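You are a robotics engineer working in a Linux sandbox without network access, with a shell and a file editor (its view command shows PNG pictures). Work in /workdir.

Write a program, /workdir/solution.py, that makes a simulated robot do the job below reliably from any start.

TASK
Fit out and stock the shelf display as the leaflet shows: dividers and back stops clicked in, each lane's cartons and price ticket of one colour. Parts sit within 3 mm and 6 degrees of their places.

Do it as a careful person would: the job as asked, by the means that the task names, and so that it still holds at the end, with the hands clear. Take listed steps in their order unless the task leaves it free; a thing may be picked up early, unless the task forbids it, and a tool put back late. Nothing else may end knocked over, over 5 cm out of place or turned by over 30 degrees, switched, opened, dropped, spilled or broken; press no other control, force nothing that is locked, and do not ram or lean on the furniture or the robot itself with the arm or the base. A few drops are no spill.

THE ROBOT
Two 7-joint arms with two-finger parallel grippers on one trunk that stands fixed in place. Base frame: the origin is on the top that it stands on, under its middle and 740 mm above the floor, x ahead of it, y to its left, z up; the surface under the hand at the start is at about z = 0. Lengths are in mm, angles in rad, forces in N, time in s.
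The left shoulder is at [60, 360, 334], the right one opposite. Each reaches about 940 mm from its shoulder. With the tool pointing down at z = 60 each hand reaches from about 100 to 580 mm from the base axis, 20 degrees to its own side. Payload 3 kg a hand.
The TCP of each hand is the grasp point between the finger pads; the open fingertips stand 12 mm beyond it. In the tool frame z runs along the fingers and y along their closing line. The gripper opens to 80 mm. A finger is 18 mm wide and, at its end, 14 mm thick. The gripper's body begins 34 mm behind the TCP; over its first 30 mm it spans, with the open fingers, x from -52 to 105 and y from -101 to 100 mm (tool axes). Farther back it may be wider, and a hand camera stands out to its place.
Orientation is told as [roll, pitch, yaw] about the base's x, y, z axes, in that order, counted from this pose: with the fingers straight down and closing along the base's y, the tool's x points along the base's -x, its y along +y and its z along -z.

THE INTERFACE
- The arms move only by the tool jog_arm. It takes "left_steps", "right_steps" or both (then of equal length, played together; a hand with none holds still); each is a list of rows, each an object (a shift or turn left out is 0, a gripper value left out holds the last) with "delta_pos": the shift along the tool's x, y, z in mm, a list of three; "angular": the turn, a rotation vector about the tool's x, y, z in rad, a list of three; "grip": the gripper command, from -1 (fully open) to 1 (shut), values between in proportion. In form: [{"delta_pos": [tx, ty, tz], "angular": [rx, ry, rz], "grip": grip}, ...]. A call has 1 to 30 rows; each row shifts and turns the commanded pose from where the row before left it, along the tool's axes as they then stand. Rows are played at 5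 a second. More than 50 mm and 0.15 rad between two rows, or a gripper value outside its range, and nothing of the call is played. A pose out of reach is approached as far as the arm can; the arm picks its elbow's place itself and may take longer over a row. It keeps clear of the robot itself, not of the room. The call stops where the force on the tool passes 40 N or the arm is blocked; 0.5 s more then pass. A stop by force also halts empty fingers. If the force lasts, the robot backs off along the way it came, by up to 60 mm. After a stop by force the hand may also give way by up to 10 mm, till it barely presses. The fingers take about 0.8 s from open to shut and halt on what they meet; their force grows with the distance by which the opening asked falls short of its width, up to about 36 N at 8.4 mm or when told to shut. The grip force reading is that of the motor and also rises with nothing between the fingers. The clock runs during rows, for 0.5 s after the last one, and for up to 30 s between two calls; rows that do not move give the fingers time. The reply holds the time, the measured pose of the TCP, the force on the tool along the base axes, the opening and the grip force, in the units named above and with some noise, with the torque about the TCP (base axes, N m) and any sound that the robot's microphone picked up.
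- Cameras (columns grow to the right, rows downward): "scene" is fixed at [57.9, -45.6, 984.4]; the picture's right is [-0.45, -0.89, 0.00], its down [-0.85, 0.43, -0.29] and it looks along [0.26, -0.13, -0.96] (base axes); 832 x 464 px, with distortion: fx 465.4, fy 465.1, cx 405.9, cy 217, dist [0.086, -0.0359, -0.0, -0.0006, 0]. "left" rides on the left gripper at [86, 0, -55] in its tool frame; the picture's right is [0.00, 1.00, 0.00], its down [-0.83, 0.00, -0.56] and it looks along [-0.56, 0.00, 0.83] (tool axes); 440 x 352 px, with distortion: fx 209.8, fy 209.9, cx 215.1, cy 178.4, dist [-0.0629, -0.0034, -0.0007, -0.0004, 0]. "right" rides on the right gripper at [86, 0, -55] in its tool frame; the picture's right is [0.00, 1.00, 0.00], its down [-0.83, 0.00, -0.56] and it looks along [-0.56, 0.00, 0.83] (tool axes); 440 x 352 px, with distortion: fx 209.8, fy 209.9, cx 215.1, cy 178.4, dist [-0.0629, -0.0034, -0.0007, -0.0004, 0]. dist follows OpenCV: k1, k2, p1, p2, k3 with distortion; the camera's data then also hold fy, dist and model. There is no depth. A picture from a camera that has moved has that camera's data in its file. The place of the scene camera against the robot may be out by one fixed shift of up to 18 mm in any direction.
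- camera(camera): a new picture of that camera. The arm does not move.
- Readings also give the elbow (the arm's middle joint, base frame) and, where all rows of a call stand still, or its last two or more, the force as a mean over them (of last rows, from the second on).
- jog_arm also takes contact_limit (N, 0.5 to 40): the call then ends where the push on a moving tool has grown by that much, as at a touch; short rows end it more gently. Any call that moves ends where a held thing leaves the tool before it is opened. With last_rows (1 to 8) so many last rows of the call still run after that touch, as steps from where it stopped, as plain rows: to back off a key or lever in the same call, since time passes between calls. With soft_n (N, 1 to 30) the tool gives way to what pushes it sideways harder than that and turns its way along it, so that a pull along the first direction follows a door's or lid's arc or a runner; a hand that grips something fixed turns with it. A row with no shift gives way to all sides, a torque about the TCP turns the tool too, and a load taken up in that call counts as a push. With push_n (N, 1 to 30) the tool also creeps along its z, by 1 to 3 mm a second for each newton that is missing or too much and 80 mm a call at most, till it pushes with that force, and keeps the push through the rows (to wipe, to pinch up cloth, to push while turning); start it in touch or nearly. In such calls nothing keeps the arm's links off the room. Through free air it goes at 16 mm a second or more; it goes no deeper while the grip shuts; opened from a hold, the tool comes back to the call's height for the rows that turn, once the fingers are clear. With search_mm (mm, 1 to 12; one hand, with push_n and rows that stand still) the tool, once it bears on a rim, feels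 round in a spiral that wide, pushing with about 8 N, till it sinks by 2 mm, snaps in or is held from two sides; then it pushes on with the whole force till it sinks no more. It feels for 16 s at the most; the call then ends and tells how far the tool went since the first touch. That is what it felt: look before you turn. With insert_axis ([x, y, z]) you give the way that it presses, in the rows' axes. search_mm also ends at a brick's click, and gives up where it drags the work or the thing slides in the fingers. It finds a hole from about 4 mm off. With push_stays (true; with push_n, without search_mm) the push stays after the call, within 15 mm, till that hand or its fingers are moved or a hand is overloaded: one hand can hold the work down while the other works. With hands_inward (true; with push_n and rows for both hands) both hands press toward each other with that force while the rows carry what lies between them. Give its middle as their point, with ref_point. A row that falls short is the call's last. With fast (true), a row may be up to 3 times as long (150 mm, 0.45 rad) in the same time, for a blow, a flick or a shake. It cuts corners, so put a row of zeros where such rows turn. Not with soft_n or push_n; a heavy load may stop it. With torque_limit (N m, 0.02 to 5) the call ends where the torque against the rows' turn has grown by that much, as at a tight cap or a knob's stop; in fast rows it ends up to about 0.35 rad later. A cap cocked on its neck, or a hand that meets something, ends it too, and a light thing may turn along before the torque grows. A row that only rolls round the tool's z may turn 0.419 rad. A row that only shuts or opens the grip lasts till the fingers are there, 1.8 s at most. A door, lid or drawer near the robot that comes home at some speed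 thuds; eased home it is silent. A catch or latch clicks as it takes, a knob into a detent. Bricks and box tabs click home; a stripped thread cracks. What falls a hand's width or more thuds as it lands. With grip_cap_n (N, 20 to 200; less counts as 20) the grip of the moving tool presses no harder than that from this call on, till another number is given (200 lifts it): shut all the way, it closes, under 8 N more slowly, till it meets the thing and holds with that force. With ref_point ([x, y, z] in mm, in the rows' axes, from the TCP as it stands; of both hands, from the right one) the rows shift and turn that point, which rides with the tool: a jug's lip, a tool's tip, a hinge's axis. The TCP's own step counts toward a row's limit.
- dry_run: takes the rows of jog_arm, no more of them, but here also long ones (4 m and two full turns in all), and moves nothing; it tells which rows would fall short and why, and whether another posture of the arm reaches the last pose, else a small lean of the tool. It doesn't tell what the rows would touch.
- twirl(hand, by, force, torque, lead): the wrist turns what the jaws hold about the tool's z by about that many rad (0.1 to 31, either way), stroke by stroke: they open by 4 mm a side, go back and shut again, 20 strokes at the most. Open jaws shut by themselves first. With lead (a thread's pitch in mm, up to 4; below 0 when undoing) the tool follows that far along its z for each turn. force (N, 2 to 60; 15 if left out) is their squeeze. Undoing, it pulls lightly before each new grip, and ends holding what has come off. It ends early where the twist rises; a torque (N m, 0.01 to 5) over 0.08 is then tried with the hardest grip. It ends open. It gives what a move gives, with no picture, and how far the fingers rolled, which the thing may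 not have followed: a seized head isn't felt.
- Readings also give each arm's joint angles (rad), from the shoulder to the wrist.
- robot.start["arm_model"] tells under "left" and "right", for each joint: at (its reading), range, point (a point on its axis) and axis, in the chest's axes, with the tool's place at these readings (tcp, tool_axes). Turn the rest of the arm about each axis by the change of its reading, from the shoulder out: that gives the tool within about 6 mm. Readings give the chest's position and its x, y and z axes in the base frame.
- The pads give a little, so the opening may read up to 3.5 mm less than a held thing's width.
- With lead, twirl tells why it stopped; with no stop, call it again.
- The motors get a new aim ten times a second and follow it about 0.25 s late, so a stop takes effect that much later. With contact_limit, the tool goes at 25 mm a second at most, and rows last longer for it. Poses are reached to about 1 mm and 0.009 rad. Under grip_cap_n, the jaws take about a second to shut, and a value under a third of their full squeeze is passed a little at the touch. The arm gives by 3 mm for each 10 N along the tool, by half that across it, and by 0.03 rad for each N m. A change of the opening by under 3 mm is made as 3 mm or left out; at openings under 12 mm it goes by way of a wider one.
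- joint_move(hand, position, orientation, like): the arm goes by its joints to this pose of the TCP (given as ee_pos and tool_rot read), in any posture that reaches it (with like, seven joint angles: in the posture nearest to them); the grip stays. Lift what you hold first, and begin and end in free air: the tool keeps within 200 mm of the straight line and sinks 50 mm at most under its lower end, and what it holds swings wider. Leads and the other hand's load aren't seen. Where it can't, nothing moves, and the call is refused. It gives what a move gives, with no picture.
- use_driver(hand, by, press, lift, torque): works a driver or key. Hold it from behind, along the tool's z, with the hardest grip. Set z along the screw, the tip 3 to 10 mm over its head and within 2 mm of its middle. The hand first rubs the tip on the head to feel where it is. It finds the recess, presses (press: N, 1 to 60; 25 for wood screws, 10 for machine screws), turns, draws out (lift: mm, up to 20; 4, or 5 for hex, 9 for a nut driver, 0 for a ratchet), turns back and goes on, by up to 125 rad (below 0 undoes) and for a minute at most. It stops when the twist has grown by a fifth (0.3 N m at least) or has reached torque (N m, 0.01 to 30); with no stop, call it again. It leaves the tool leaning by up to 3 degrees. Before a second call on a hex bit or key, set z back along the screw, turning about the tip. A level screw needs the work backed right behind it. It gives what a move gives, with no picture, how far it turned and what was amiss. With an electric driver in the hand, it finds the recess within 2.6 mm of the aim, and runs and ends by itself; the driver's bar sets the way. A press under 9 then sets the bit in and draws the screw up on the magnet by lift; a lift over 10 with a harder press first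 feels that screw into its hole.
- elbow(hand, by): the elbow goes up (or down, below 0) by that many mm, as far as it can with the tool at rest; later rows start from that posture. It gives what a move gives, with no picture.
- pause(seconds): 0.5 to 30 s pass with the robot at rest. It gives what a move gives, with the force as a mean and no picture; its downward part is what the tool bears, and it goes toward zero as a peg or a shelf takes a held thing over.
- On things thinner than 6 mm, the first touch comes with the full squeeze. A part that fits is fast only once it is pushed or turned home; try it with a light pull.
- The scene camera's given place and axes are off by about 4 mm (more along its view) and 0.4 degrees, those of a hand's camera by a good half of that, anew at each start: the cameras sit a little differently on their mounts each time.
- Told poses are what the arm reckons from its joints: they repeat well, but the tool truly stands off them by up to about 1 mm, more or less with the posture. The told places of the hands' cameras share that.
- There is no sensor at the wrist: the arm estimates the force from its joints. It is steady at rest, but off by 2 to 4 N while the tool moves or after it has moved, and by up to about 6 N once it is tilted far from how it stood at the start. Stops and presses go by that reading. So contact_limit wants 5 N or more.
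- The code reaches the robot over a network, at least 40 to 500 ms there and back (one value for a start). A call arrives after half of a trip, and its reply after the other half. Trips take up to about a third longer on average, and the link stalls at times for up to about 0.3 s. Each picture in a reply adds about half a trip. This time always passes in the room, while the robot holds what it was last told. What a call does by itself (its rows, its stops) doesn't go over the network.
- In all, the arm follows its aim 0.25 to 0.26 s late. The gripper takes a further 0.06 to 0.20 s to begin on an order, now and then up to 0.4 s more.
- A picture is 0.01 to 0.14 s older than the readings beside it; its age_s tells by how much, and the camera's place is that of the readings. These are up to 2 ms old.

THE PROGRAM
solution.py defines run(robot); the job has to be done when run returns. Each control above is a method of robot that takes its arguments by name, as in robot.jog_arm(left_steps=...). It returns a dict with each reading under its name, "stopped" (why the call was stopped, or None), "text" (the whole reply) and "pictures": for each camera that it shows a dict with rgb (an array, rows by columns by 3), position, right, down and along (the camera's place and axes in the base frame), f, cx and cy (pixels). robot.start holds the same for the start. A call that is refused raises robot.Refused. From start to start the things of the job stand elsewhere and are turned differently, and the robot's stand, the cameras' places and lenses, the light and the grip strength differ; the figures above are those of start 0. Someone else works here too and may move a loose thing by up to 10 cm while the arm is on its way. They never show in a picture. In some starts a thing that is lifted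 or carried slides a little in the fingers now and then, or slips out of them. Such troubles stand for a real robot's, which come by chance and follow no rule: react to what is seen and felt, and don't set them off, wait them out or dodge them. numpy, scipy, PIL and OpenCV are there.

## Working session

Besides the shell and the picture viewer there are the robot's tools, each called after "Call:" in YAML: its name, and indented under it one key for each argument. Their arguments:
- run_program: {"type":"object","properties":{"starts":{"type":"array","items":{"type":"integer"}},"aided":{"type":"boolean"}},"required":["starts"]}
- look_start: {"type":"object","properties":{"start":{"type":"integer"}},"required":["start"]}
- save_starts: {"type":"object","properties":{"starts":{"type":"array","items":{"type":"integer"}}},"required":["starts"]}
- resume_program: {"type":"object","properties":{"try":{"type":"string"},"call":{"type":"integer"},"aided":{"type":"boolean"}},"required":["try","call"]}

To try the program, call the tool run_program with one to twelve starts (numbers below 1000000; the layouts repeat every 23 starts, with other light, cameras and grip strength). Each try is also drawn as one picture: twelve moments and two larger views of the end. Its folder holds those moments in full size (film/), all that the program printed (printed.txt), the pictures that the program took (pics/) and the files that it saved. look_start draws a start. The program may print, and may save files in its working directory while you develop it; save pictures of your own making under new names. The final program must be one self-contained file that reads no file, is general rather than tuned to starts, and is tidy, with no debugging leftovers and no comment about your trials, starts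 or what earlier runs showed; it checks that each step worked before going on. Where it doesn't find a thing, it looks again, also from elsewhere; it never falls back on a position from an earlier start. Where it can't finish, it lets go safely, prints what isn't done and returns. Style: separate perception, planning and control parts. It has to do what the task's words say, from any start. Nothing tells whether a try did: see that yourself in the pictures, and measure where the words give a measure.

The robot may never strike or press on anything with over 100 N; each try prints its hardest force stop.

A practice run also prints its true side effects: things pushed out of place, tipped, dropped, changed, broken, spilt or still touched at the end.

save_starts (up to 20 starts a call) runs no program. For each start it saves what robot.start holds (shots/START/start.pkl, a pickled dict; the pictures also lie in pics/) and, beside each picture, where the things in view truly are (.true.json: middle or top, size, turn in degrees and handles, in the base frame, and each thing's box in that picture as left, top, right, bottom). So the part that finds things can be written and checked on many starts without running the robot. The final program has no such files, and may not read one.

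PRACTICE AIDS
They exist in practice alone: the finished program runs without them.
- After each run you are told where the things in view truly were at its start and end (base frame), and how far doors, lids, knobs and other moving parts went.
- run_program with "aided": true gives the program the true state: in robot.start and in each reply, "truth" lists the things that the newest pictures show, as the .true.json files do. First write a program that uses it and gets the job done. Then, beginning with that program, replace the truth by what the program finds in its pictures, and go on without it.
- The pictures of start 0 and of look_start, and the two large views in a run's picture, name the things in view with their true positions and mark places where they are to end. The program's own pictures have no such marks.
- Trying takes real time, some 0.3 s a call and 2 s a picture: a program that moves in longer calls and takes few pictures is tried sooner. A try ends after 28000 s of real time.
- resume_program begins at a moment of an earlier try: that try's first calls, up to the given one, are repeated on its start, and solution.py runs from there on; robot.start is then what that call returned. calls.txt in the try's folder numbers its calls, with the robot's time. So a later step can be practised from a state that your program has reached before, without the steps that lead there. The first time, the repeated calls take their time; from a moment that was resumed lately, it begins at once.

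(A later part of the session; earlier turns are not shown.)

```bash
cd /workdir; python3 - <<'E'
exec(open('dev/sub.py').read())
sub('g_grasps.py','''          *[(turn, 70, lean) for lean in (0, -0.4) for turn in (1.3, -1.3)]]''',
'''          *[(turn, length, lean) for length, lean in ((70, 0), (70, -0.4), (140, 0)) for turn in (1.3, -1.3)]]''')
E
sed -i 's/for r in sorted(rows,key=lambda r:r\[0\]):/for r in sorted(rows,key=lambda r:r[0]+20*abs(r[2])):/; s/(0,.2,.4,.6,.75)/(0,.2,.3,.4,.5)/; s/both_ways(15,30,40,50,60)/both_ways(0,15,30,40,50,60)/' /tmp/w.py
export OMP_NUM_THREADS=1; (python3 /tmp/w.py 6 > /tmp/f0 & python3 /tmp/w.py 12 > /tmp/f1; wait); cat /tmp/f0 /tmp/f1 | sed 's/  */ /g;s/np.float64//g'
```

```text
6 -692.0 63
4.7 50 0 [ 0. -9. 55.] 0.0 23.4 42.4 [-0.8 0.1 -0.9 2.9 -2.5 -0.2 -1.4] None
4.7 50 0 [ 0. 0. 55.] 0.0 14.5 33.6 [-0.8 0.1 -0.9 2.9 -2.5 -0.2 -1.4] None
5.0 50 0 [ 0. -9. 66.] 0.0 23.4 42.4 [-0.5 0.1 -1.2 2.9 -2.6 -0.2 -1.3] None
4.1 34 -0.3 [-17. -0. 55.] 60.0 3.0 30.5 [ 2.3 1.4 1. 2.8 -0.9 1.4 1.3] ((4.6), 72)
4.2 34 -0.3 [-17. -0. 73.] 60.0 3.0 30.5 [ 2.2 1.5 1.1 2.8 -1. 1.5 -1.8] ((5.4), 72)
4.2 34 -0.3 [-17. -0. 66.] 60.0 3.0 30.5 [ 2.3 1.4 1.1 2.8 -0.9 1.4 1.3] ((5.2), 72)
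4.2 34 -0.3 [-17. -0. 73.] 60.0 3.0 30.5 [ 2.3 1.4 1.1 2.8 -0.9 1.4 1.3] ((5.3), 72)
4.4 34 -0.3 [-17. -0. 66.] 60.0 2.5 30.5 [ 2.2 1.5 1.1 2.8 -1. 1.5 -1.8] ((5.5), 72)
12 -588.0 31
3.6 34 0.5 [-9. 0. 73.] 40.0 7.5 10.1 [ 1.6 1.6 -1.3 2.9 1.3 1.9 -1.1] None
3.7 34 0.5 [-9. 0. 66.] 40.0 7.5 10.1 [ 1.5 1.4 -1.3 3. 1.2 1.6 -1.1] None
3.8 34 0.5 [-17. -0. 55.] 40.0 4.8 18.1 [ 1.5 1.4 -1.3 2.9 1.2 1.6 -1.1] None
4.4 34 0.5 [ 0. 0. 55.] 50.0 5.4 2.3 [ 1.4 1.4 -1.2 2.8 1.1 1.7 -1.1] ((4.2), 72)
4.4 34 0.5 [-9. 0. 55.] 50.0 2.4 11.2 [ 1.4 1.4 -1.2 2.8 1.1 1.7 -1.1] ((4.5), 72)
4.5 34 0.5 [ 0. 0. 73.] 50.0 5.4 2.3 [ 1.5 1.5 -1.2 2.9 1.1 1.9 -1.1] ((4.7), 72)
4.5 34 0.5 [ 0. 0. 66.] 50.0 5.4 2.3 [ 1.4 1.4 -1.2 2.9 1.1 1.7 -1.1] ((4.9), 72)
4.5 34 0.5 [-9. 0. 66.] 50.0 2.4 11.2 [ 1.4 1.4 -1.2 2.8 1.1 1.7 -1.1] ((5.0), 72)
4.5 34 0.5 [-9. 0. 73.] 50.0 2.4 11.2 [ 1.4 1.4 -1.3 2.8 1. 1.7 -1.1] ((4.4), 72)
4.5 34 0.5 [-9. 0. 55.] 50.0 2.4 11.2 [-0.3 0.1 -0.2 2.9 -0.1 1. -3.2] ((4.3), 72)
4.6 34 0.5 [-9. 0. 66.] 50.0 2.4 11.2 [-0.2 0.1 -0.3 2.9 -0.1 1. -3.2] ((4.4), 72)
4.7 34 0.5 [ 0. 0. 55.] 50.0 5.4 2.3 [-0.3 0.1 -0.3 3. -0.2 0.9 -3.2] ((4.1), 72)
```

```bash
cd /workdir; cat > /tmp/w2.py <<'E'
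exec(open('/workdir/dev/load.py').read()); exec(open('/workdir/dev/why.py').read())
W=layout(6); W=W.filled([s for st in STEPS[:3] for s in st]); p=near(W,(80,-534),CARTON); s=Station(W,p,p.pose); sp=s.spaces['right']
for g in GRASPS[CARTON]:
    if g.width==50 and s.least_cost('right',g,True)<9:
        T=s.where@g.tool; J,c=s.postures('right',g); print(apply(g.tool,(0,0,12)).round(),g.tool[:3,2].round(2),len(J),c[0].round(1),J[0].round(2))
        for dz in (20,35,55):
            j,ok=follow('right',J,shifted(T,dz*Z)); k=np.argmax(limit_margin(j)); print('   ',dz,ok[k],j[k].round(2),sp.clearance(j[k],True).round())
        for v in ((50,0,60),(100,0,90),(140,-30,120)):
            j,ok=follow('right',j if v[0]>50 else J,shifted(T,v)); k=np.argmax(limit_margin(j)); print('   ',v,ok[k],j[k].round(2),sp.clearance(j[k],True).round())
E
OMP_NUM_THREADS=1 python3 /tmp/w2.py | head -30
```

```text
[ 0.  0. 54.] [ 0.  0. -1.] 7 4.6 [-0.88  0.12 -0.84  2.93 -2.54 -0.16 -1.38]
    20 True [-0.23  0.09 -1.4   2.9  -2.76 -0.24 -1.06] [-3.]
    35 True [ 0.32  0.13 -1.96  2.91 -2.72 -0.31 -1.12] [-6.]
    55 False [-0.36  0.38 -1.54  2.91 -2.71 -0.37 -1.01] [-4.]
    (50, 0, 60) False [ 0.35  0.41 -2.12  2.97 -2.59 -0.48 -0.86] [-11.]
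    (100, 0, 90) True [ 0.78  0.48 -2.02  2.86 -2.39 -0.66 -0.99] [9.]
    (140, -30, 120) True [ 0.72  0.53 -1.89  2.69 -2.4  -0.79 -0.86] [-25.]
[ 0.  0. 54.] [ 0.    0.14 -0.99] 1 3.9 [-0.39  0.38 -1.24  2.88 -2.28 -0.36 -1.54]
    20 True [-0.19  0.38 -1.42  2.87 -2.39 -0.43 -1.41] [4.]
    35 True [-0.05  0.38 -1.55  2.87 -2.47 -0.47 -1.31] [-2.]
    55 True [ 0.14  0.36 -1.71  2.85 -2.59 -0.53 -1.17] [-9.]
    (50, 0, 60) True [ 0.3   0.42 -1.67  2.82 -2.48 -0.61 -1.07] [-13.]
    (100, 0, 90) True [ 0.55  0.52 -1.75  2.75 -2.44 -0.77 -0.91] [-18.]
    (140, -30, 120) True [ 0.51  0.59 -1.68  2.59 -2.44 -0.92 -0.81] [-50.]
[ 0.  0. 61.] [ 0.  0. -1.] 6 4.9 [-0.64  0.12 -1.06  2.92 -2.59 -0.19 -1.3 ]
    20 True [ 0.07  0.08 -1.68  2.9  -2.82 -0.27 -0.98] [-10.]
    35 True [ 0.46  0.16 -2.1   2.91 -2.72 -0.34 -1.11] [0.]
    55 True [ 0.58  0.27 -2.26  2.93 -2.64 -0.44 -1.22] [6.]
    (50, 0, 60) True [ 0.71  0.31 -2.14  2.9  -2.55 -0.48 -1.05] [11.]
    (100, 0, 90) True [ 0.84  0.47 -2.07  2.84 -2.44 -0.66 -0.94] [7.]
    (140, -30, 120) True [ 0.76  0.51 -1.93  2.67 -2.45 -0.79 -0.81] [-26.]
[ 0.  0. 61.] [ 0.    0.14 -0.99] 1 3.9 [-0.3   0.4  -1.33  2.89 -2.28 -0.4  -1.54]
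    20 True [-0.11  0.41 -1.5   2.88 -2.37 -0.47 -1.42] [5.]
    35 True [ 0.02  0.41 -1.62  2.87 -2.45 -0.51 -1.34] [-0.]
    55 True [ 0.19  0.41 -1.78  2.86 -2.55 -0.57 -1.23] [-6.]
    (50, 0, 60) True [ 0.35  0.47 -1.73  2.83 -2.44 -0.65 -1.12] [-11.]
    (100, 0, 90) True [ 0.56  0.58 -1.78  2.76 -2.4  -0.82 -0.96] [-16.]
    (140, -30, 120) True [ 0.53  0.64 -1.72  2.59 -2.4  -0.97 -0.86] [-49.]
[ 0.  0. 67.] [ 0.  0. -1.] 2 5.5 [-0.51  0.1  -1.15  2.9  -2.71 -0.22 -1.14]
    20 False [-0.13  0.02 -1.36  2.87 -3.07 -0.28 -0.63] [-3.]
```

```bash
cd /workdir; cat > /tmp/w2.py <<'E'
exec(open('/workdir/dev/load.py').read())
ims=[]
for s in (4,7):
    R=Run((22,s))
    L=[int(l.split()[0]) for l in R.trace if 'CARRY' in l and ('ticket' in l or 'header' in l)]
    for c0 in (L[0],L[-1]):
        c=R.calls(c0,c0+60)[0]; ims.append(draw(R.view(c),sc=1.5,text=(s,c)))
save(ims,2)
E
python3 /tmp/w2.py
```

```text
(no output)
```

View /tmp/v.png

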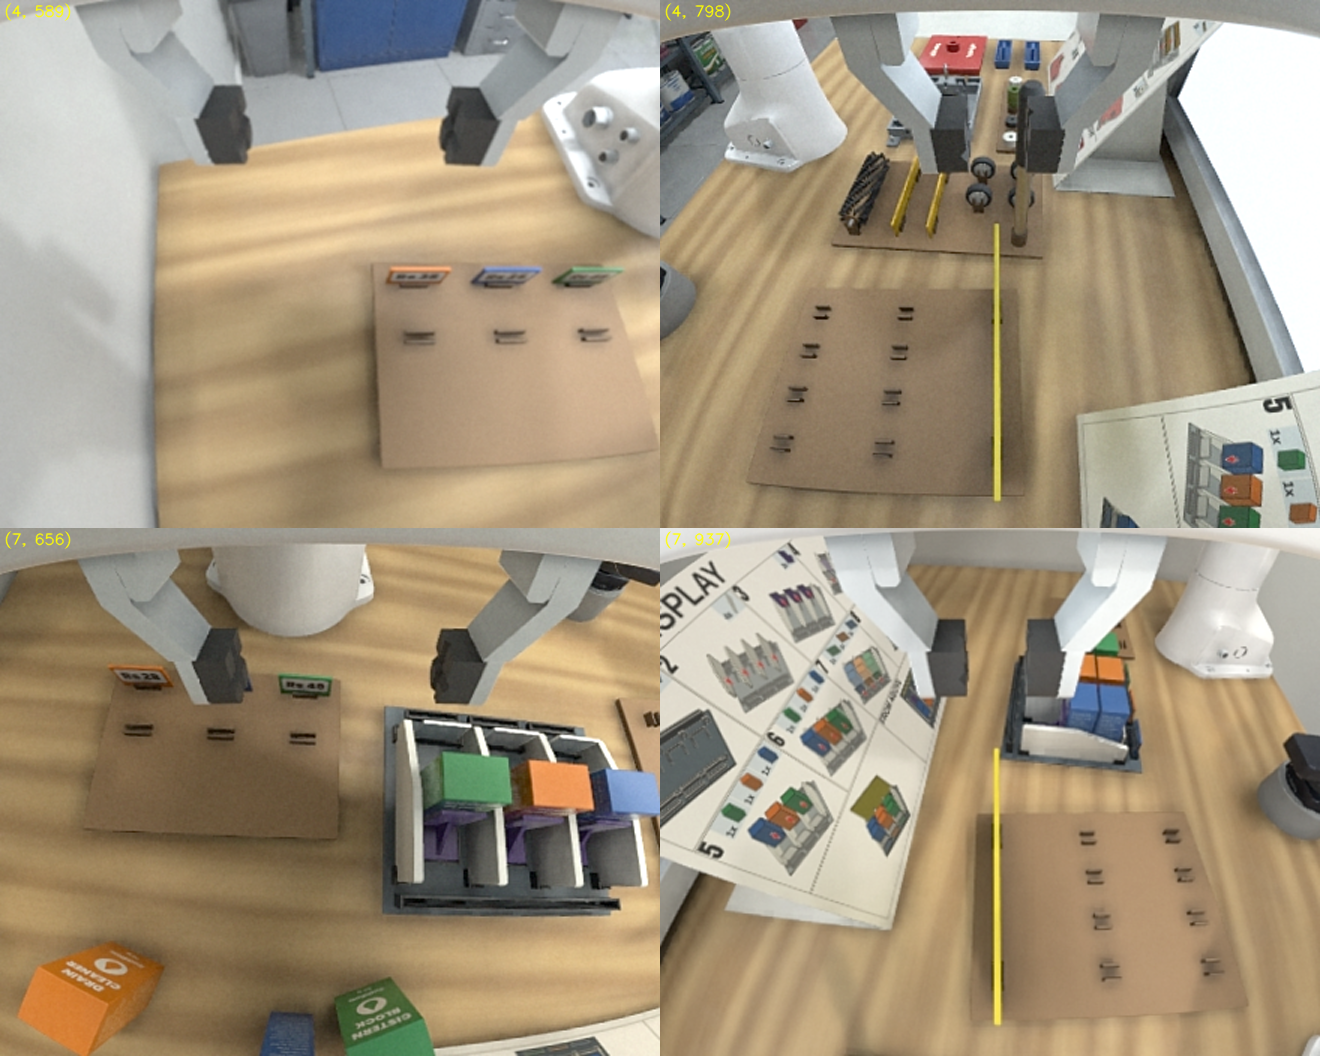

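```bash
cd /workdir; wc -l src/*.py; cat src/d_models.py src/e_workplace.py
```

```text
   212 src/a_geometry.py
   142 src/b_robot.py
   324 src/c_edges.py
   193 src/d_models.py
   225 src/e_finding.py
   159 src/e_workplace.py
   167 src/e_zwatch.py
   153 src/f_motion.py
   196 src/g_grasps.py
   237 src/g_routes.py
   130 src/g_tasks.py
   101 src/h_rig.py
   116 src/i_arms.py
   272 src/k_handler.py
   109 src/l_job.py
  2736 total


# =============================================================================
# THE KIT: shapes of its parts, each upright on its origin with its front toward -y
# =============================================================================

PLATE = 7.0  # thickness of the base's plate
BOARD = 8.0  # thickness of the boards that the parts come on
CLIP_HEIGHT = 8.0
PITCH = 66.0
LANES = PITCH * np.array([-1, 0, 1])
DIVIDER_PLACES = PITCH * np.array([-1.5, -0.5, 0.5, 1.5])
HEADER_ROW, STOP_ROW, CARTON_ROWS, FENCE_ROW, TICKET_ROW = 86.0, 34.0, (-2.5, -39.5), -64.0, -88.0
LANE_COLOURS = ("blue", "orange", "green")
HALF_TURN = pose(turn=rot_z(np.pi))
BLEED = 0.3  # how far a bright background eats into a block's outline


def base_model():
    """The base's edges and boxes: a plate with walled sockets, which narrow from their mouths to the parts' size."""
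    lines, spans = [], [(-113, 113, -98, 98, 0, PLATE)]
    floor, mouth, outer = 0.45, 1.5, 3.5

    def wall(a, b, outward, height, corners=(0, 0), free=True):
        a, b, outward = np.array([*a, PLATE]), np.array([*b, PLATE]), np.array([*outward, 0.0])
        for facing, low, high in ((-outward, floor, mouth), (outward, outer, outer))[:1 + free]:
            for shift, cue in ((low * outward, "dark"), (high * outward + height * Z, "light")):
                lines.append(Edges.line(a + shift, b + shift, facing, -Z, cue))
        along = outer * unit(b - a)
        spans.append(np.column_stack([a - corners[0] * along + mouth * outward,
                                      b + corners[1] * along + outer * outward + height * Z]).ravel())

    def slot(x, y, kind, free_ends=True):
        length, width = kind.size[:2] / 2
        for side in (-1, 1):
            wall((x - length, y + side * width), (x + length, y + side * width), (0, side), kind.rim)
            wall((x + side * length, y - width), (x + side * length, y + width), (side, 0), kind.rim, (1, 1), free_ends)

    def seat(x, closed, open_end, kind, free_sides=True):
        width, back = kind.size[0] / 2, np.sign(closed - open_end)
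        wall((x - width, closed), (x + width, closed), (0, back), kind.rim)
        for side in (-1, 1):
            inner = x + side * width
            wall((inner, closed), (inner, open_end), (side, 0), kind.rim, (1, 0), free_sides or abs(inner) > 100)

    for x in DIVIDER_PLACES:
        seat(x, 70, 58, DIVIDER)
        seat(x, -70, -58, DIVIDER, False)
    for x in LANES:
        seat(x, STOP_ROW + 17, STOP_ROW - 17, STOP)
        slot(x, FENCE_ROW, FENCE, False)
        slot(x, TICKET_ROW, TICKET)
    slot(0, HEADER_ROW, HEADER)
    for side in (-1, 1):
        lines.append(Edges.line((-113, side * 98, PLATE - 0.5), (113, side * 98, PLATE - 0.5), Z, side * Y, "grey", 4))
        lines.append(Edges.line((side * 113, -98, PLATE - 0.5), (side * 113, 98, PLATE - 0.5), Z, side * X, "grey", 4))
    return Edges.joined(lines), Boxes.spanning(*spans)


def pad_edges(opening):
    """The outline of the dark finger pads, in the tool's frame."""
    lines = []
    for side in (-1, 1):
        corners = [(x, 0.3 + side * (opening / 2 + y), z) for x, y, z in
                   ((-9.0, 2, -5.4), (-9.0, 8.36, -5.4), (8.6, 9.44, -4.5), (8.6, 9.27, 9.5), (8.6, 1.5, 9.5))]
        faces = ((-Z, -X), (-Z, side * Y), (X, side * Y), (X, Z))
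        lines += [Edges.line(a, b, *pair, "dark", step=1.5) for a, b, pair in zip(corners, corners[1:], faces)]
    return Edges.joined(lines)


def leaflet_model():
    """The outline of the leaning A3 sheet and of its view from above, and the room that its stand takes."""
    lines = []
    for (left, right, low, high), cue in (((-210, 210, 0, 297), "grey"), (LEAFLET_PLAN, "dark")):
        corners = [(left, high, 0), (left, low, 0), (right, low, 0), (right, high, 0)]
        for a, b, side in zip(corners, corners[1:], (-X, -Y, X)):
            lines.append(Edges.line(a, b, Z, side, cue, crease=True, step=6))
    boxes = Boxes.spanning((-212, 212, 0, 300, -12, 2)).at(LEAFLET_SHEET)
    boxes += Boxes.spanning(*[(-212, 212, 10 + 0.577 * high, 215, 0, high) for high in (70, 140, 210)])
    return Edges.joined(lines).at(LEAFLET_SHEET), boxes


class Kind:
    """A kind of part. `outline` gives its edges for a colour, and `sides` the turns that lay it on its other faces."""

    def __init__(self, name, size, rim, colours, boxes=None, outline=None, sides=(), reversible=True, clicks=False):
        self.name, self.size, self.rim, self.colours, self.clicks = name, np.array(size, float), rim, colours, clicks
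        self.middle = self.size[2] / 2 * Z
        self.boxes = boxes or Boxes(self.middle, self.size / 2)
        self.edges = {colour: outline(colour) if outline else block_outline(size, colour) for colour in colours}
        self.skin = self.boxes.skin(4.0 if max(size) < 100 else 8.0)
        self.likenesses = [np.eye(4), HALF_TURN] if reversible else [np.eye(4)]
        self.rests = [np.eye(4)]
        for turn in sides:
            lying = pose(-turn @ self.middle, turn)
            self.rests.append(shifted(lying, -self.boxes.at(lying).corners()[..., 2].min() * Z))

    def rest_of(self, where):
        """The rest that is most like a pose, but for a turn about the vertical and for the part's symmetries."""
        rests = [rest @ like for rest in self.rests for like in self.likenesses]
        return max(rests, key=lambda rest: rest[2, :3] @ where[2, :3])


def block_outline(size, colour):
    x, y, z = np.array(size) / (2, 2, 1) - BLEED * np.array([1, size[1] > 10, 1])
    low = BLEED * (size[1] < 10)
    return Edges.prism([(-y, low), (y, low), (y, z), (-y, z)], x, colour, 2.5 if x < 50 else 5)


def stop_outline(colour):
    return (Edges.prism([(-17, 0), (17, 0), (17, 6), (-13, 6), (-13, 58), (-17, 58)], 18, colour, 2.0)
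            + Edges.prism([(-13, 6), (13, 6), (-13, 37.5)], 1.7, colour, 3.0))


def fence_outline(colour):
    """Only a fence's top is sure to look bright; its ends count for more, as they alone may show from above."""
    block = block_outline((44, 3, 38), colour)
    half, _, top = block.point.max(0)
    ends = [Edges.line((x, -1.5, top), (x, 1.5, top), Z, x * X, colour, 0.5, True, 0.6) for x in (-half, half)]
    block.cue[block.point[:, 2] < top - 0.1] = CUE["shaded"]
    return Edges.joined([block, *ends])


QUARTER = np.pi / 2
DIVIDER = Kind("divider", (7, 140, 50), 10, ("white",),
               Boxes.spanning((-3.5, 3.5, 0, 70, 0, 50), (-3.5, 3.5, -70, 0, 0, 27))
               + Boxes.spanning((-3.5, 3.5, 0, 73.7, -22, 0)).at(pose((0, -70, 27), rot_x(np.arctan2(23, 70)))),
               lambda colour: Edges.prism([(-70, 0), (70, 0), (70, 50), (0, 50), (-70, 27)], 3.5, colour, 3),
               (rot_y(QUARTER), rot_y(-QUARTER)), reversible=False, clicks=True)
STOP = Kind("back stop", (36, 34, 58), 6, ("purple",),
            Boxes.spanning((-18, 18, -17, -13, 0, 58), (-18, 18, -13, 17, 0, 6), (-2, 2, -13, 4, 6, 17),
                           (-2, 2, -13, -6, 17, 29)),
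            stop_outline, (rot_x(QUARTER), rot_y(QUARTER), rot_y(-QUARTER), rot_x(-np.pi + np.arctan2(52, 30))),
            reversible=False, clicks=True)
FENCE = Kind("fence", (44, 3, 38), 10, ("white",), outline=fence_outline, sides=(rot_x(QUARTER),))
CARTON = Kind("carton", (50, 34, 80), 0, LANE_COLOURS, sides=(rot_x(QUARTER), rot_y(QUARTER)))
TICKET = Kind("ticket", (48, 3, 30), 7, LANE_COLOURS, sides=(rot_x(QUARTER),))
HEADER = Kind("header", (200, 4, 125), 21, ("yellow",), sides=(rot_x(QUARTER),))

# Pairs of socket walls by which the base can be gripped, each with its pose on the base.
HANDLES = [(kind, flat_pose(x, y, yaw, PLATE)) for kind, y, yaw in (
    (Kind("header's slot", (18, 11, 21), 0, ("dark",)), HEADER_ROW, 0),
    (Kind("stop's seat", (18, 43, 6), 0, ("dark",)), STOP_ROW - 7, QUARTER),
    (Kind("front slots", (18, 34, 7), 0, ("dark",)), (FENCE_ROW + TICKET_ROW) / 2, 0)) for x in LANES]


@dataclass
class Holder:
    """A board with clips, and the parts that stand in them as (kind, x, y)."""
    board: tuple
    stands: list
    clips: list

    def boxes(self):
        return Boxes.spanning((*self.board, 0, BOARD), *[(*clip, BOARD, BOARD + CLIP_HEIGHT) for clip in self.clips])

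    def poses(self):
        return [(kind, pose((x, y, BOARD))) for kind, x, y in self.stands]


RACK = Holder((-103, 103, -80, 166), [(DIVIDER, x, 0) for x in (-69, -23, 23, 69)] + [(HEADER, 0, 155)],
              [(x - 7, x + 7, y - 8, y + 8) for x in (-69, -23, 23, 69) for y in (-52, 52)]
              + [(x - 10, x + 10, 149, 161) for x in (-74, 74)])
TRAY = Holder((-113, 113, -70, 93), [(kind, x, y) for kind, y in ((FENCE, 0), (TICKET, -48)) for x in (-75, 0, 75)],
              [(x - 13, x + 13, y - 5, y + 5) for x in (-75, 0, 75) for y in (0, -48)])
TRAY_STOPS = [pose((x, 66, BOARD)) for x in (-75, 0, 75)]
LEAFLET_SHEET = pose(turn=rot_x(np.pi / 3))
LEAFLET_PLAN = (61.5, 140.5, 13, 81.5)
BASE_EDGES, BASE_BOXES = base_model()
LEAFLET_EDGES, LEAFLET_BOXES = leaflet_model()
BASE_BULK = Boxes.spanning((-113, 113, -98, 98, 0, PLATE + 10), (-105, 105, 80, 92, 0, PLATE + 21))


@dataclass(eq=False)
class Seat:
    """A part's place in the base's frame; `lane` counts from the left, for parts that go by colour."""
    kind: Kind
    pose: np.ndarray
    lane: int = None

    def colour(self, lanes):
        return self.kind.colours[0] if self.lane is None else lanes[self.lane]


def lane_seats(kind, y):
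    return [Seat(kind, pose((LANES[lane], y, PLATE)), lane if len(kind.colours) > 1 else None) for lane in (0, 2, 1)]


# The leaflet's steps. Within a step the middle lane comes last, so that the fingers have neighbours only there.
STEPS = [[Seat(DIVIDER, pose((x, 0, PLATE))) for x in DIVIDER_PLACES],
         lane_seats(STOP, STOP_ROW), lane_seats(FENCE, FENCE_ROW), *[lane_seats(CARTON, y) for y in CARTON_ROWS],
         lane_seats(TICKET, TICKET_ROW), [Seat(HEADER, pose((0, HEADER_ROW, PLATE)))]]
SEATS = [seat for step in STEPS for seat in step]


# =============================================================================
# PERCEPTION: what is known of the workplace
# =============================================================================

BENCH_FRONT = -85.0
TALLEST = 270.0  # nothing on the bench stands higher than this
TALLEST_PART = 140.0
TALLEST_LOOSE = 90.0


@dataclass(eq=False)
class Part:
    kind: Kind
    colour: str
    pose: np.ndarray
    seat: Seat = None
    mishaps: Counter = field(default_factory=Counter)  # for each hand and grasp

    @property
    def edges(self):
        return self.kind.edges[self.colour]

    @property
    def name(self):
        return self.kind.name if len(self.kind.colours) == 1 else f"{self.colour} {self.kind.name}"

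    def boxes(self):
        return self.kind.boxes.at(self.pose)

    def middle(self):
        return apply(self.pose, self.kind.middle)


class Workplace:
    """The bench and the things on it, as the pictures have shown them."""

    def __init__(self):
        self.ahead = self.right = 0.0
        self.leaflet = self.lanes = self.base = self.base_home = self.rack = self.tray = None
        self.parts, self.lost = [], []

    def holders(self):
        return [(holder, where) for holder, where in ((RACK, self.rack), (TRAY, self.tray)) if where is not None]

    def left(self):
        """Where the kit ends to the left; other people's things may stand beyond."""
        boxes = Boxes.joined([holder.boxes().at(where) for holder, where in self.holders()] + [BASE_BOXES.at(self.base)])
        return boxes.corners()[..., 1].max() + 25

    def room(self, height=0.0):
        """Walls, leaflet and the bench, filled to a height; what is not known is taken to be full."""
        known = all(thing is not None for thing in (self.leaflet, self.base, self.rack))
        left = self.left() if known else -2500
        boxes = Boxes.spanning((BENCH_FRONT, 1500, -2500, 2500, -100, height if known else TALLEST_PART),
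                               (self.ahead, 1500, -2500, 2500, 0, 2000), (-1000, 1500, -2500, self.right, 0, 2000),
                               (170, 400, left, 2500, 0, 75), (400, 1500, left, 2500, 0, TALLEST))
        return boxes + LEAFLET_BOXES.at(self.leaflet) if known else boxes

    def things(self, without=(), fine=True):
        """The base, the holders and the parts."""
        fixed = [holder.boxes().at(where) for holder, where in self.holders()]
        if self.base is not None:
            fixed.append((BASE_BOXES if fine else BASE_BULK).at(self.base))
        return Boxes.joined(fixed + [part.boxes() for part in self.parts if part not in without])

    def candidates(self, seat):
        return [part for part in self.parts
                if part.kind is seat.kind and part.colour == seat.colour(self.lanes) and not part.seat]

    def open_seats(self, seats):
        return [seat for seat in seats if all(part.seat is not seat for part in self.parts)]

    def on_base(self):
        return [part for part in self.parts if part.seat or self.floor_at(part.middle()) == PLATE]

    def move_base(self, where):
        """Notes a new pose of the base, and of the parts that ride on it."""
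        where = flat_pose(*where[:2, 3], yaw_of(where))
        for part in self.on_base():
            part.pose = where @ inverse(self.base) @ part.pose
        self.base = where

    def lose(self, part):
        part.seat = None
        self.parts = [other for other in self.parts if other is not part]
        self.lost.append(part)

    def note(self, part, where, seat=None):
        part.pose, part.seat = where, seat
        self.parts = [other for other in self.parts if other is not part] + [part]
        self.lost = [other for other in self.lost if other is not part]

    def without(self, parts, base=False):
        other = copy.copy(self)
        other.parts, other.base = [part for part in self.parts if part not in parts], None if base else self.base
        return other

    def filled(self, seats):
        """The workplace as it will be once these seats are filled."""
        later = self
        for seat in seats:
            later = later.without(later.candidates(seat)[:1])
            later.parts.append(Part(seat.kind, seat.colour(self.lanes), self.base @ seat.pose, seat))
        return later

    def floor_at(self, point):
        """The height of what a thing would lie on there, or None beyond the kit's part of the bench."""
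        if not (BENCH_FRONT < point[0] < self.ahead and self.right < point[1] < 640):
            return None
        boards = [(holder.boxes(), where) for holder, where in self.holders()] + [(BASE_BOXES, self.base)]
        for boxes, where in boards:
            if where is not None and boxes[:1].at(where).distance((point[0], point[1], 1.0))[0] <= 0:
                return 2 * boxes.half[0, 2]
        return 0.0

    def is_open_ground(self, point):
        """Whether a part of the kit could be at this spot."""
        spot = np.array([point[0], point[1], 30.0])
        return (self.floor_at(point) is not None and point[1] < self.left() + 100
                and LEAFLET_BOXES.at(self.leaflet).distance(spot).min() > 5)

    def note_walls(self, views):
        """The walls stand where the bench is seen to end, and beyond wherever the arms have been."""
        arms = np.vstack([sphere_places(hand, views[0].joints[hand]) for hand in HANDS])
        radius = np.tile(SPHERES[:, 3], 2)
        ahead, right = bench_ends(views)
        self.ahead, self.right = max(ahead, (arms[:, 0] + radius).max()), min(right, (arms[:, 1] - radius).min())

    def read_survey(self, views):
        """Finds the kit as it was laid out, and tells what is missing."""
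        def on_board(point):
            return None if self.floor_at(point) is None else BOARD

        self.base = self.base_home = find_base(views)
        self.leaflet, self.lanes = find_leaflet(views)
        headers = find_loose(views, HEADER, "yellow", HEADER.rests[:1], on_board, Boxes())[:2]
        self.rack = find_holder(RACK, [where @ like @ inverse(RACK.poses()[-1][1]) for _, where in headers
                                       for like in HEADER.likenesses], views)
        stops = find_loose(views, STOP, "purple", STOP.rests[:1], on_board, Boxes())[:3]
        self.tray = find_holder(TRAY, [where @ inverse(stand) for _, where in stops for stand in TRAY_STOPS], views)
        self.parts = [Part(kind, kind.colours[0], where @ stand)
                      for holder, where in self.holders() for kind, stand in holder.poses()]
        tickets = [part for part in self.parts if part.kind is TICKET]
        for ticket, colour in zip(tickets, ticket_colours(views, [part.pose for part in tickets], self.things(tickets))):
            ticket.colour = colour
        missing = [name for name in ("leaflet", "base", "rack", "tray") if getattr(self, name) is None]
        for kind, colour, count in [(STOP, "purple", 3)] + [(CARTON, colour, 2) for colour in LANE_COLOURS]:
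            found = find_loose(views, kind, colour, kind.rests, self.floor_at, self.things())
            found = [Part(kind, colour, where) for score, where in found[:count] if score > 0.12]
            self.parts += found
            missing += [kind.name] * (count - len(found))
        return missing

    def marks(self):
        """Things that stand flat and sharp enough to calibrate the cameras on."""
        return ([(BASE_EDGES[::2], self.base)] + [(holder_model(holder)[0], where) for holder, where in self.holders()]
                + [(part.edges, part.pose) for part in self.parts if part.kind is CARTON and part.pose[2, 2] > 0.999])
```

```bash
cd /workdir; cat src/g_grasps.py src/g_tasks.py
```

```text
# =============================================================================
# PLANNING: grasps, and how a hand gets to a part or to its place
# =============================================================================

HEADROOM = 32.0  # how far a travelling hand or load stays above the parts
TAKING_PLAY = 2.5  # the least room between an open finger and a part that is to be taken
NUDGE = 1.2  # how far an opening finger may push a part in the next lane
# Ways up from a grasp: the heading from the line away from the shoulder, the length along it, and the tool's outward lean.
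SLANTS = [(0, 0, 0), (0, 70, 0), (0, 60, -0.35), (0, 70, 0.35), (0, 100, -0.6), (0, 130, 0.6), (np.pi, 70, 0),
          *[(turn, length, lean) for length, lean in ((70, 0), (70, -0.4), (140, 0)) for turn in (1.3, -1.3)]]
PAD_POINTS = grid_of(np.arange(-8.5, 9), [0.0], np.arange(-2.5, 12))  # one to a square mm


@dataclass(eq=False)
class Grasp:
    """The tool's pose in a part's frame, and the part's width there. Only a firm grasp puts a part into its seat."""
    tool: np.ndarray
    width: float
    cost: float
    firm: bool


def pinches(kind, axis, width, tips, leans, cost=0.0, toward=-Z, skew=0.0, firm=True):
    """Grasps with the fingertips at these points, leaning about their closing line by some degrees from a direction.

    Those that leave the pads too little to hold, or bring the palm against the part, are left out."""
    found = []
    for tip, lean, closing in itertools.product(tips, np.radians(leans), (axis, -axis)):
        along = rot_of(lean * axis) @ toward
        axes = np.column_stack([np.cross(closing, along), closing, along])
        tool = pose(np.array(tip) - FINGER_REACH * along, axes)
        held = (kind.boxes.distance(apply(tool, PAD_POINTS + (width / 2 - 0.5) * Y)).min(1) < 0).sum()
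        if held >= 15 and PALM.at(tool).gap(kind.boxes) > 2:
            found.append(Grasp(pose(turn=rot_z(skew)) @ tool, width, cost + abs(lean) + 25 / held, firm))
    return found


def both_ways(*values):
    return sorted({side * value for value in values for side in (-1, 1)}, key=abs)


def flat_pinches(kind, axis, width, spot, normal):
    """Grasps of a flat part's edges, for when it lies on either face; the fingertips stay 0.7 mm over the bench."""
    depth = kind.size @ normal / 2 - 0.7
    return [grasp for side in (-1, 1) for grasp in
            pinches(kind, axis, width, [spot - side * depth * normal], [0], toward=-side * normal, firm=False)]


def divider_grasps(kind):
    leans = both_ways(0, 15, 30, 40)
    return (pinches(kind, X, 7, [(0, 9, 31)], leans) + pinches(kind, X, 7, [(0, 28, 33), (0, -14, 27)], leans, 0.6)
            + pinches(kind, X, 7, [(0, 58, 34), (0, -45, 20)], both_ways(0, 10, 25), 1.0, firm=False)
            + flat_pinches(kind, Z, 50, np.array([0, 55, 25]), X))


def stop_grasps(kind):
    return (pinches(kind, Y, 4, [(0, -15, 42)], both_ways(0, 15, 30, 45))
            + pinches(kind, Y, 4, [(x, -15, 46) for x in (-9, 0, 9)], both_ways(0, 15, 30), 0.8)
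            + pinches(kind, X, 36, [(0, y, 50) for y in (-20, -15, -10)], both_ways(0, 20), 1.0, firm=False)
            + pinches(kind, X, 36, [(0, y, 3) for y in (-4, 4, 9)], both_ways(0, 15, 30), toward=-Y, firm=False)
            + pinches(kind, X, 36, [(0, -9.3, 7.7)], [45], 1.0, toward=-Y, firm=False)
            + pinches(kind, X, 36, [(0, -2, 9)], (-10, -30, -50), toward=Y, firm=False)
            + [grasp for side in (-1, 1) for grasp in
               pinches(kind, Z, 6, [(6 * side, 7, 3)], [0], toward=-side * X, firm=False)])


def fence_grasps(kind):
    leans = both_ways(0, 8, 15, 30, 45)
    return (pinches(kind, Y, 3, [(0, 0, 21), (0, 0, 27)], leans)
            + pinches(kind, Y, 3, [(x, 0, 25) for x in (-13, 13)], leans, 0.6)
            + pinches(kind, X, 44, [(0, 0, 24)], leans)
            + pinches(kind, X, 44, [(0, y, 30) for y in (-5, 0, 5)], leans, 0.4)
            + flat_pinches(kind, X, 44, np.array([0, 0, 10]), Y))


def carton_grasps(kind):
    leans = both_ways(0, 8, 15, 30, 45, 60)
    return (pinches(kind, X, 50, [(0, 0, 54)], leans) + pinches(kind, X, 50, [(0, 0, 61)], leans, 0.2)
            + pinches(kind, X, 50, [(0, 0, 67)], leans, 0.6) + pinches(kind, X, 50, [(0, 0, 72.7)], leans, 1.0)
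            + pinches(kind, X, 50, [(0, y, z) for y, z in ((-8, 68), (8, 68), (-9, 75), (9, 75))], leans, 1.2)
            + pinches(kind, Y, 34, [(0, 0, 62)], leans, 0.2) + pinches(kind, Y, 34, [(0, 0, 69)], leans, 0.8)
            + pinches(kind, Y, 34, [(x, 0, 64) for x in (-15, 15)], leans, 0.7)
            + [grasp for skew in both_ways(0.2, 0.4) for grasp in
               pinches(kind, Y, 34, [(x, 0, 62) for x in (-12, 12)], both_ways(15, 45), 2.5, skew=skew, firm=False)])


def ticket_grasps(kind):
    leans = both_ways(0, 4, 8, 14, 22, 30, 40, 50, 58)
    return (pinches(kind, X, 48, [(0, 0, 16), (0, 0, 22)], leans)
            + pinches(kind, X, 48, [(0, y, z) for y in (-4, 4) for z in (17, 22)], leans, 0.5)
            + pinches(kind, Y, 3, [(0, 0, 16)], both_ways(0, 15, 30))
            + flat_pinches(kind, X, 48, np.array([0, 0, 7]), Y))


GRASPS = {DIVIDER: divider_grasps(DIVIDER), STOP: stop_grasps(STOP), FENCE: fence_grasps(FENCE),
          CARTON: carton_grasps(CARTON), TICKET: ticket_grasps(TICKET),
          HEADER: pinches(HEADER, Y, 4, [(0, 0, 106)], both_ways(0, 15, 30)),
          **{kind: pinches(kind, Y, kind.size[1], [(0, 0, max(1.5, kind.size[2] - 14))], [0]) for kind, _ in HANDLES}}


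@dataclass
class Access:
    """How a hand gets down to a grasp: tool poses from over the `height` on, and postures for the first of them."""
    hand: str
    grasp: Grasp
    opening: float
    height: float
    tools: list
    joints: np.ndarray
    costs: np.ndarray

    @property
    def cost(self):
        return self.costs[0]


class Station:
    """A pose at which a part can be taken or left, with what stands round it.

    `rim` is the height of the socket or clip there, and `cost` that of the part's further way."""

    def __init__(self, place, part, where, cost=0.0, seat=None, rim=0.0):
        self.part, self.where, self.cost, self.seat, self.rim = part, where, cost, seat, rim
        self.on_base = inverse(place.base) @ where if abs(where[2, 3] - PLATE) < 0.01 else None
        self.room = place.room()
        self.fine = self.room + place.things([part]) + FOOT_ROOM
        beside = [other for other in place.parts if other.seat and other.kind is part.kind and not part.kind.clicks]
        self.snug = (self.room + place.things([part] + beside) + FOOT_ROOM
                     + Boxes.joined(other.boxes() for other in beside).grown(-NUDGE * X))
        self.coarse = self.room + place.things([part], fine=False)
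        self.spaces = {hand: Space(hand, self.coarse, PARKED) for hand in HANDS}
        self.finger_room = functools.cache(self._finger_room)
        self.postures = functools.cache(self._postures)
        self.access = functools.cache(self._access)

    def _finger_room(self, grasp):
        """The widest useful opening that fits there, and what the tightness costs."""
        tool = self.where @ grasp.tool
        palm_room = PALM.at(tool).gap(self.fine) if tool[2, 2] < -0.45 else 0
        if palm_room > 2:
            for play, room in ((7, 1.5), (5, 1.5), (3.5, 1.5), (TAKING_PLAY, 1), (1.6, 0), (1.2, 0)):
                opening = min(grasp.width + 2 * play + 24 * (not grasp.firm and self.part.kind is CARTON), FULL_OPENING)
                nudges = play < 1.5
                if finger_boxes(opening).at(tool).gap(self.snug if nudges else self.fine) > room:
                    return opening, 1.0 / play + nudges + 1.5 * np.exp(-palm_room / 4)
        return 0.0, np.inf

    def _postures(self, hand, grasp):
        return self.spaces[hand].rated_postures([self.where @ grasp.tool], near_work=True)

    def least_cost(self, hand, grasp, taking):
        """A cost that the access with this hand and grasp will not fall below."""
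        opening, tightness = self.finger_room(grasp) if grasp.firm or not self.seat else (0.0, np.inf)
        if opening < grasp.width + 2 * TAKING_PLAY * taking:
            return np.inf
        return tightness + self.postures(hand, grasp)[1].min(initial=np.inf)

    def _ways_up(self, hand, grasp, opening):
        """Chains of tool poses: straight up, or else slanting off, as near the arm's own foot or at full stretch."""
        tool = self.where @ grasp.tool
        body = hand_boxes(opening) + self.part.kind.boxes.at(inverse(grasp.tool))
        outward = unit((tool[:3, 3] - SHOULDER[hand]) * (1, 1, 0))
        for (turn, length, lean), height in itertools.product(SLANTS, (TALLEST_PART, TALLEST_LOOSE)):
            top = moved(tool, np.concatenate([length * rot_z(turn) @ outward, lean * np.cross(Z, outward)]))
            top = shifted(top, (height + HEADROOM - body.at(top).corners()[..., 2].min()) * Z)
            lows = [[shifted(tool, low * Z)] for low in (35, 55, 85) if low < top[2, 3] - tool[2, 3]]
            detour = 0.003 * length + abs(lean) + 0.8 * (height < TALLEST_PART)
            yield height, [[tool, *low, top] for low in (lows if length else [[]])], detour

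    def _is_free(self, tools, grasp, opening):
        load = self.part.kind.boxes.at(inverse(grasp.tool))
        for tool in spaced(tools, 15)[1:]:
            aside = np.linalg.norm(tool[:2, 3] - tools[0][:2, 3]) > 1
            if (PALM.at(tool).gap(self.fine) < 2 + 3 * aside
                    or finger_boxes(opening).at(tool).gap(self.snug) < 4 * aside
                    or load.at(tool).gap(self.coarse if aside else self.room) < 1 + 5 * aside):
                return False
        return hand_boxes(opening).at(tools[-1]).gap(self.fine) > 15

    def _access(self, hand, grasp):
        opening, tightness = self.finger_room(grasp)
        start, least = self.postures(hand, grasp)
        found = []
        for height, chains, detour in self._ways_up(hand, grasp, opening):
            for tools in chains:
                joints, costs = self.spaces[hand].rated_postures(spaced(tools, 50), near_work=True, start=start[:30:2])
                if not len(joints):
                    break
                if self._is_free(tools, grasp, opening):
                    found.append(Access(hand, grasp, opening, height, tools[::-1], joints, costs + tightness + detour))
                    break
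            if found and (found[-1].cost < least[0] + tightness + 1.2 or len(found) > 2):
                break
        return min(found, key=lambda access: access.cost, default=None)


# =============================================================================
# PLANNING: what to do next
# =============================================================================

LONGEST_DRAG, WIDEST_TURN = 42.0, 0.35  # the base stays well within 5 cm and 30 degrees of how it stood
WORTH_A_DRAG = 15.0
DRAG_RADIUS = 106.0  # the mean lever of the base's friction on the bench


def next_carry(place, seats):
    """The next carry toward filling the seats: for the first seat that can be served, with the handiest part."""
    for seat in seats:
        best = None
        for part in place.candidates(seat):
            best = route(place, part, seat, best.cost if best else np.inf) or best
        if best:
            return best
    for seat in seats:
        for part in place.candidates(seat):
            carry = clearing_carry(place, part, seat)
            if carry:
                return carry
    return None


def way_to_leave(place, hold):
    """A station and an access for a part as it is now held: its target if possible, else anywhere safe."""
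    part, target, grasp = hold.part, hold.target, hold.true_grasp()

    def planned():
        where = target.where if target.on_base is None else place.base @ target.on_base
        return [Station(place, part, where @ like, 0.0, target.seat, target.rim) for like in part.kind.likenesses
                if hold.tries < 4 and is_vacant(place, part, where)]

    def laid_down():
        poses = [pose(turn=rot_z(yaw) @ TOOL_DOWN) @ hold.pose for yaw in np.arange(8) * np.pi / 4]
        return [Station(place, part, shifted(where, (*spot, -part.kind.boxes.at(where).corners()[..., 2].min())))
                for spot in bench_spots(place, part, 3) for where in poses]

    def trial(station):
        _, (access,) = yield from accesses(station.cost, [(station, hold.hand, grasp, False)])
        yield station, access

    for stations in (planned, lambda: resting_stations(place, part) if hold.tries < 7 else [], laid_down):
        found = cheapest(map(trial, stations()))
        if found:
            return found
    return None


def clearing_carry(place, part, seat):
    """A carry that takes a loose part out of the way between another part and its seat."""
    points = [part.middle(), apply(place.base @ seat.pose, part.kind.middle)]

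    def distance(other):
        return min(np.linalg.norm(other.middle() - point) for point in points)

    near = sorted((other for other in place.parts if other is not part and not other.seat
                   and other.kind in (CARTON, STOP) and distance(other) < 190), key=distance)
    if near and route(place.without(near), part, seat):
        culprits = (other for other in near if route(place.without([other]), part, seat))
        for other in itertools.chain(culprits, near):
            spots = bench_stations(place, other, other.kind.rest_of(other.pose), 4, points)
            carry = best_carry(place, Station(place, other, other.pose), spots)
            if carry:
                return carry
    return None


def early_carry(place, seats, later_seats):
    """A carry that rescues a part for later seats, if filling these seats would leave no room to take it."""
    later = place.filled(seats)
    for seat in later_seats:
        for part in later.candidates(seat):
            bare = later.without([other for other in later.parts if other.kind is CARTON and not other.seat
                                  and other is not part])
            near = BASE_BULK.at(place.base).distance(part.middle()).min() < 150
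            if part.kind is seats[0].kind or not near or best_access(Station(bare, part, part.pose), True, 7.0):
                continue
            for rests in waypoints(later, part, seat_stations(bare, part, seat)):
                rests = [Station(place, part, rest.where, rest.cost, rim=rest.rim) for rest in rests
                         if is_vacant(place, part, rest.where) and rest.on_base is None]
                carry = best_carry(place, Station(place, part, part.pose), rests)
                if carry:
                    return carry
    return None


def crampedness(base):
    """By how many mm the seats of a base at this pose stand too near to an arm's foot for an easy reach."""
    points = apply(base, [seat.pose[:3, 3] for seat in SEATS])
    distance = np.min([np.linalg.norm((points - SHOULDER[hand])[:, :2], axis=1) for hand in HANDS], 0)
    return np.linalg.norm(np.maximum([205 + 25 * (seat.pose[1, 3] < -30) for seat in SEATS] - distance, 0))


def dragged(base, point, shift, steps=10):
    """The poses that the base slides through when one of its points is drawn along a straight line."""
    poses = [base]
    for _ in range(steps):
        lever = poses[-1][:3, :3] @ point * (1, 1, 0)
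        turn = np.cross(lever, shift / steps) / (DRAG_RADIUS ** 2 + lever @ lever)
        poses.append(moved(poses[-1], np.concatenate([shift / steps, turn]), apply(poses[-1], point)))
    return poses


def base_drag(place):
    """A grasp on the base, and the poses through which to slide it clear of an arm's foot; None if that won't help."""
    if crampedness(place.base) < WORTH_A_DRAG:
        return None
    around = place.room()[1:] + place.without(place.on_base(), base=True).things()
    room = min(BASE_BOXES[:1].at(place.base).gap(around), 6.0) - 0.5
    options = []
    for (kind, spot), heading, length in itertools.product(HANDLES, np.arange(24) * np.pi / 12, range(20, 81, 10)):
        poses = dragged(place.base, spot[:3, 3], length * rot_z(heading) @ X)
        distance, angle = apart(place.base_home, poses[-1])
        if distance < LONGEST_DRAG and angle < WIDEST_TURN:
            options.append((crampedness(poses[-1]) + 0.1 * length + 20 * angle, kind, spot, poses))
    for cost, kind, spot, poses in sorted(options, key=lambda option: option[0]):
        if cost > crampedness(place.base) - WORTH_A_DRAG:
            break
        if min(BASE_BOXES[:1].at(where).gap(around) for where in poses[2::2]) > room:
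            handle, after = Part(kind, kind.colours[0], place.base @ spot), copy.copy(place)
            after.parts = [copy.copy(part) for part in place.parts]
            after.move_base(poses[-1])
            carry = best_carry(place, Station(place, handle, handle.pose), [Station(after, handle, after.base @ spot)], 6.0)
            if carry:
                return carry, poses
    return None
```

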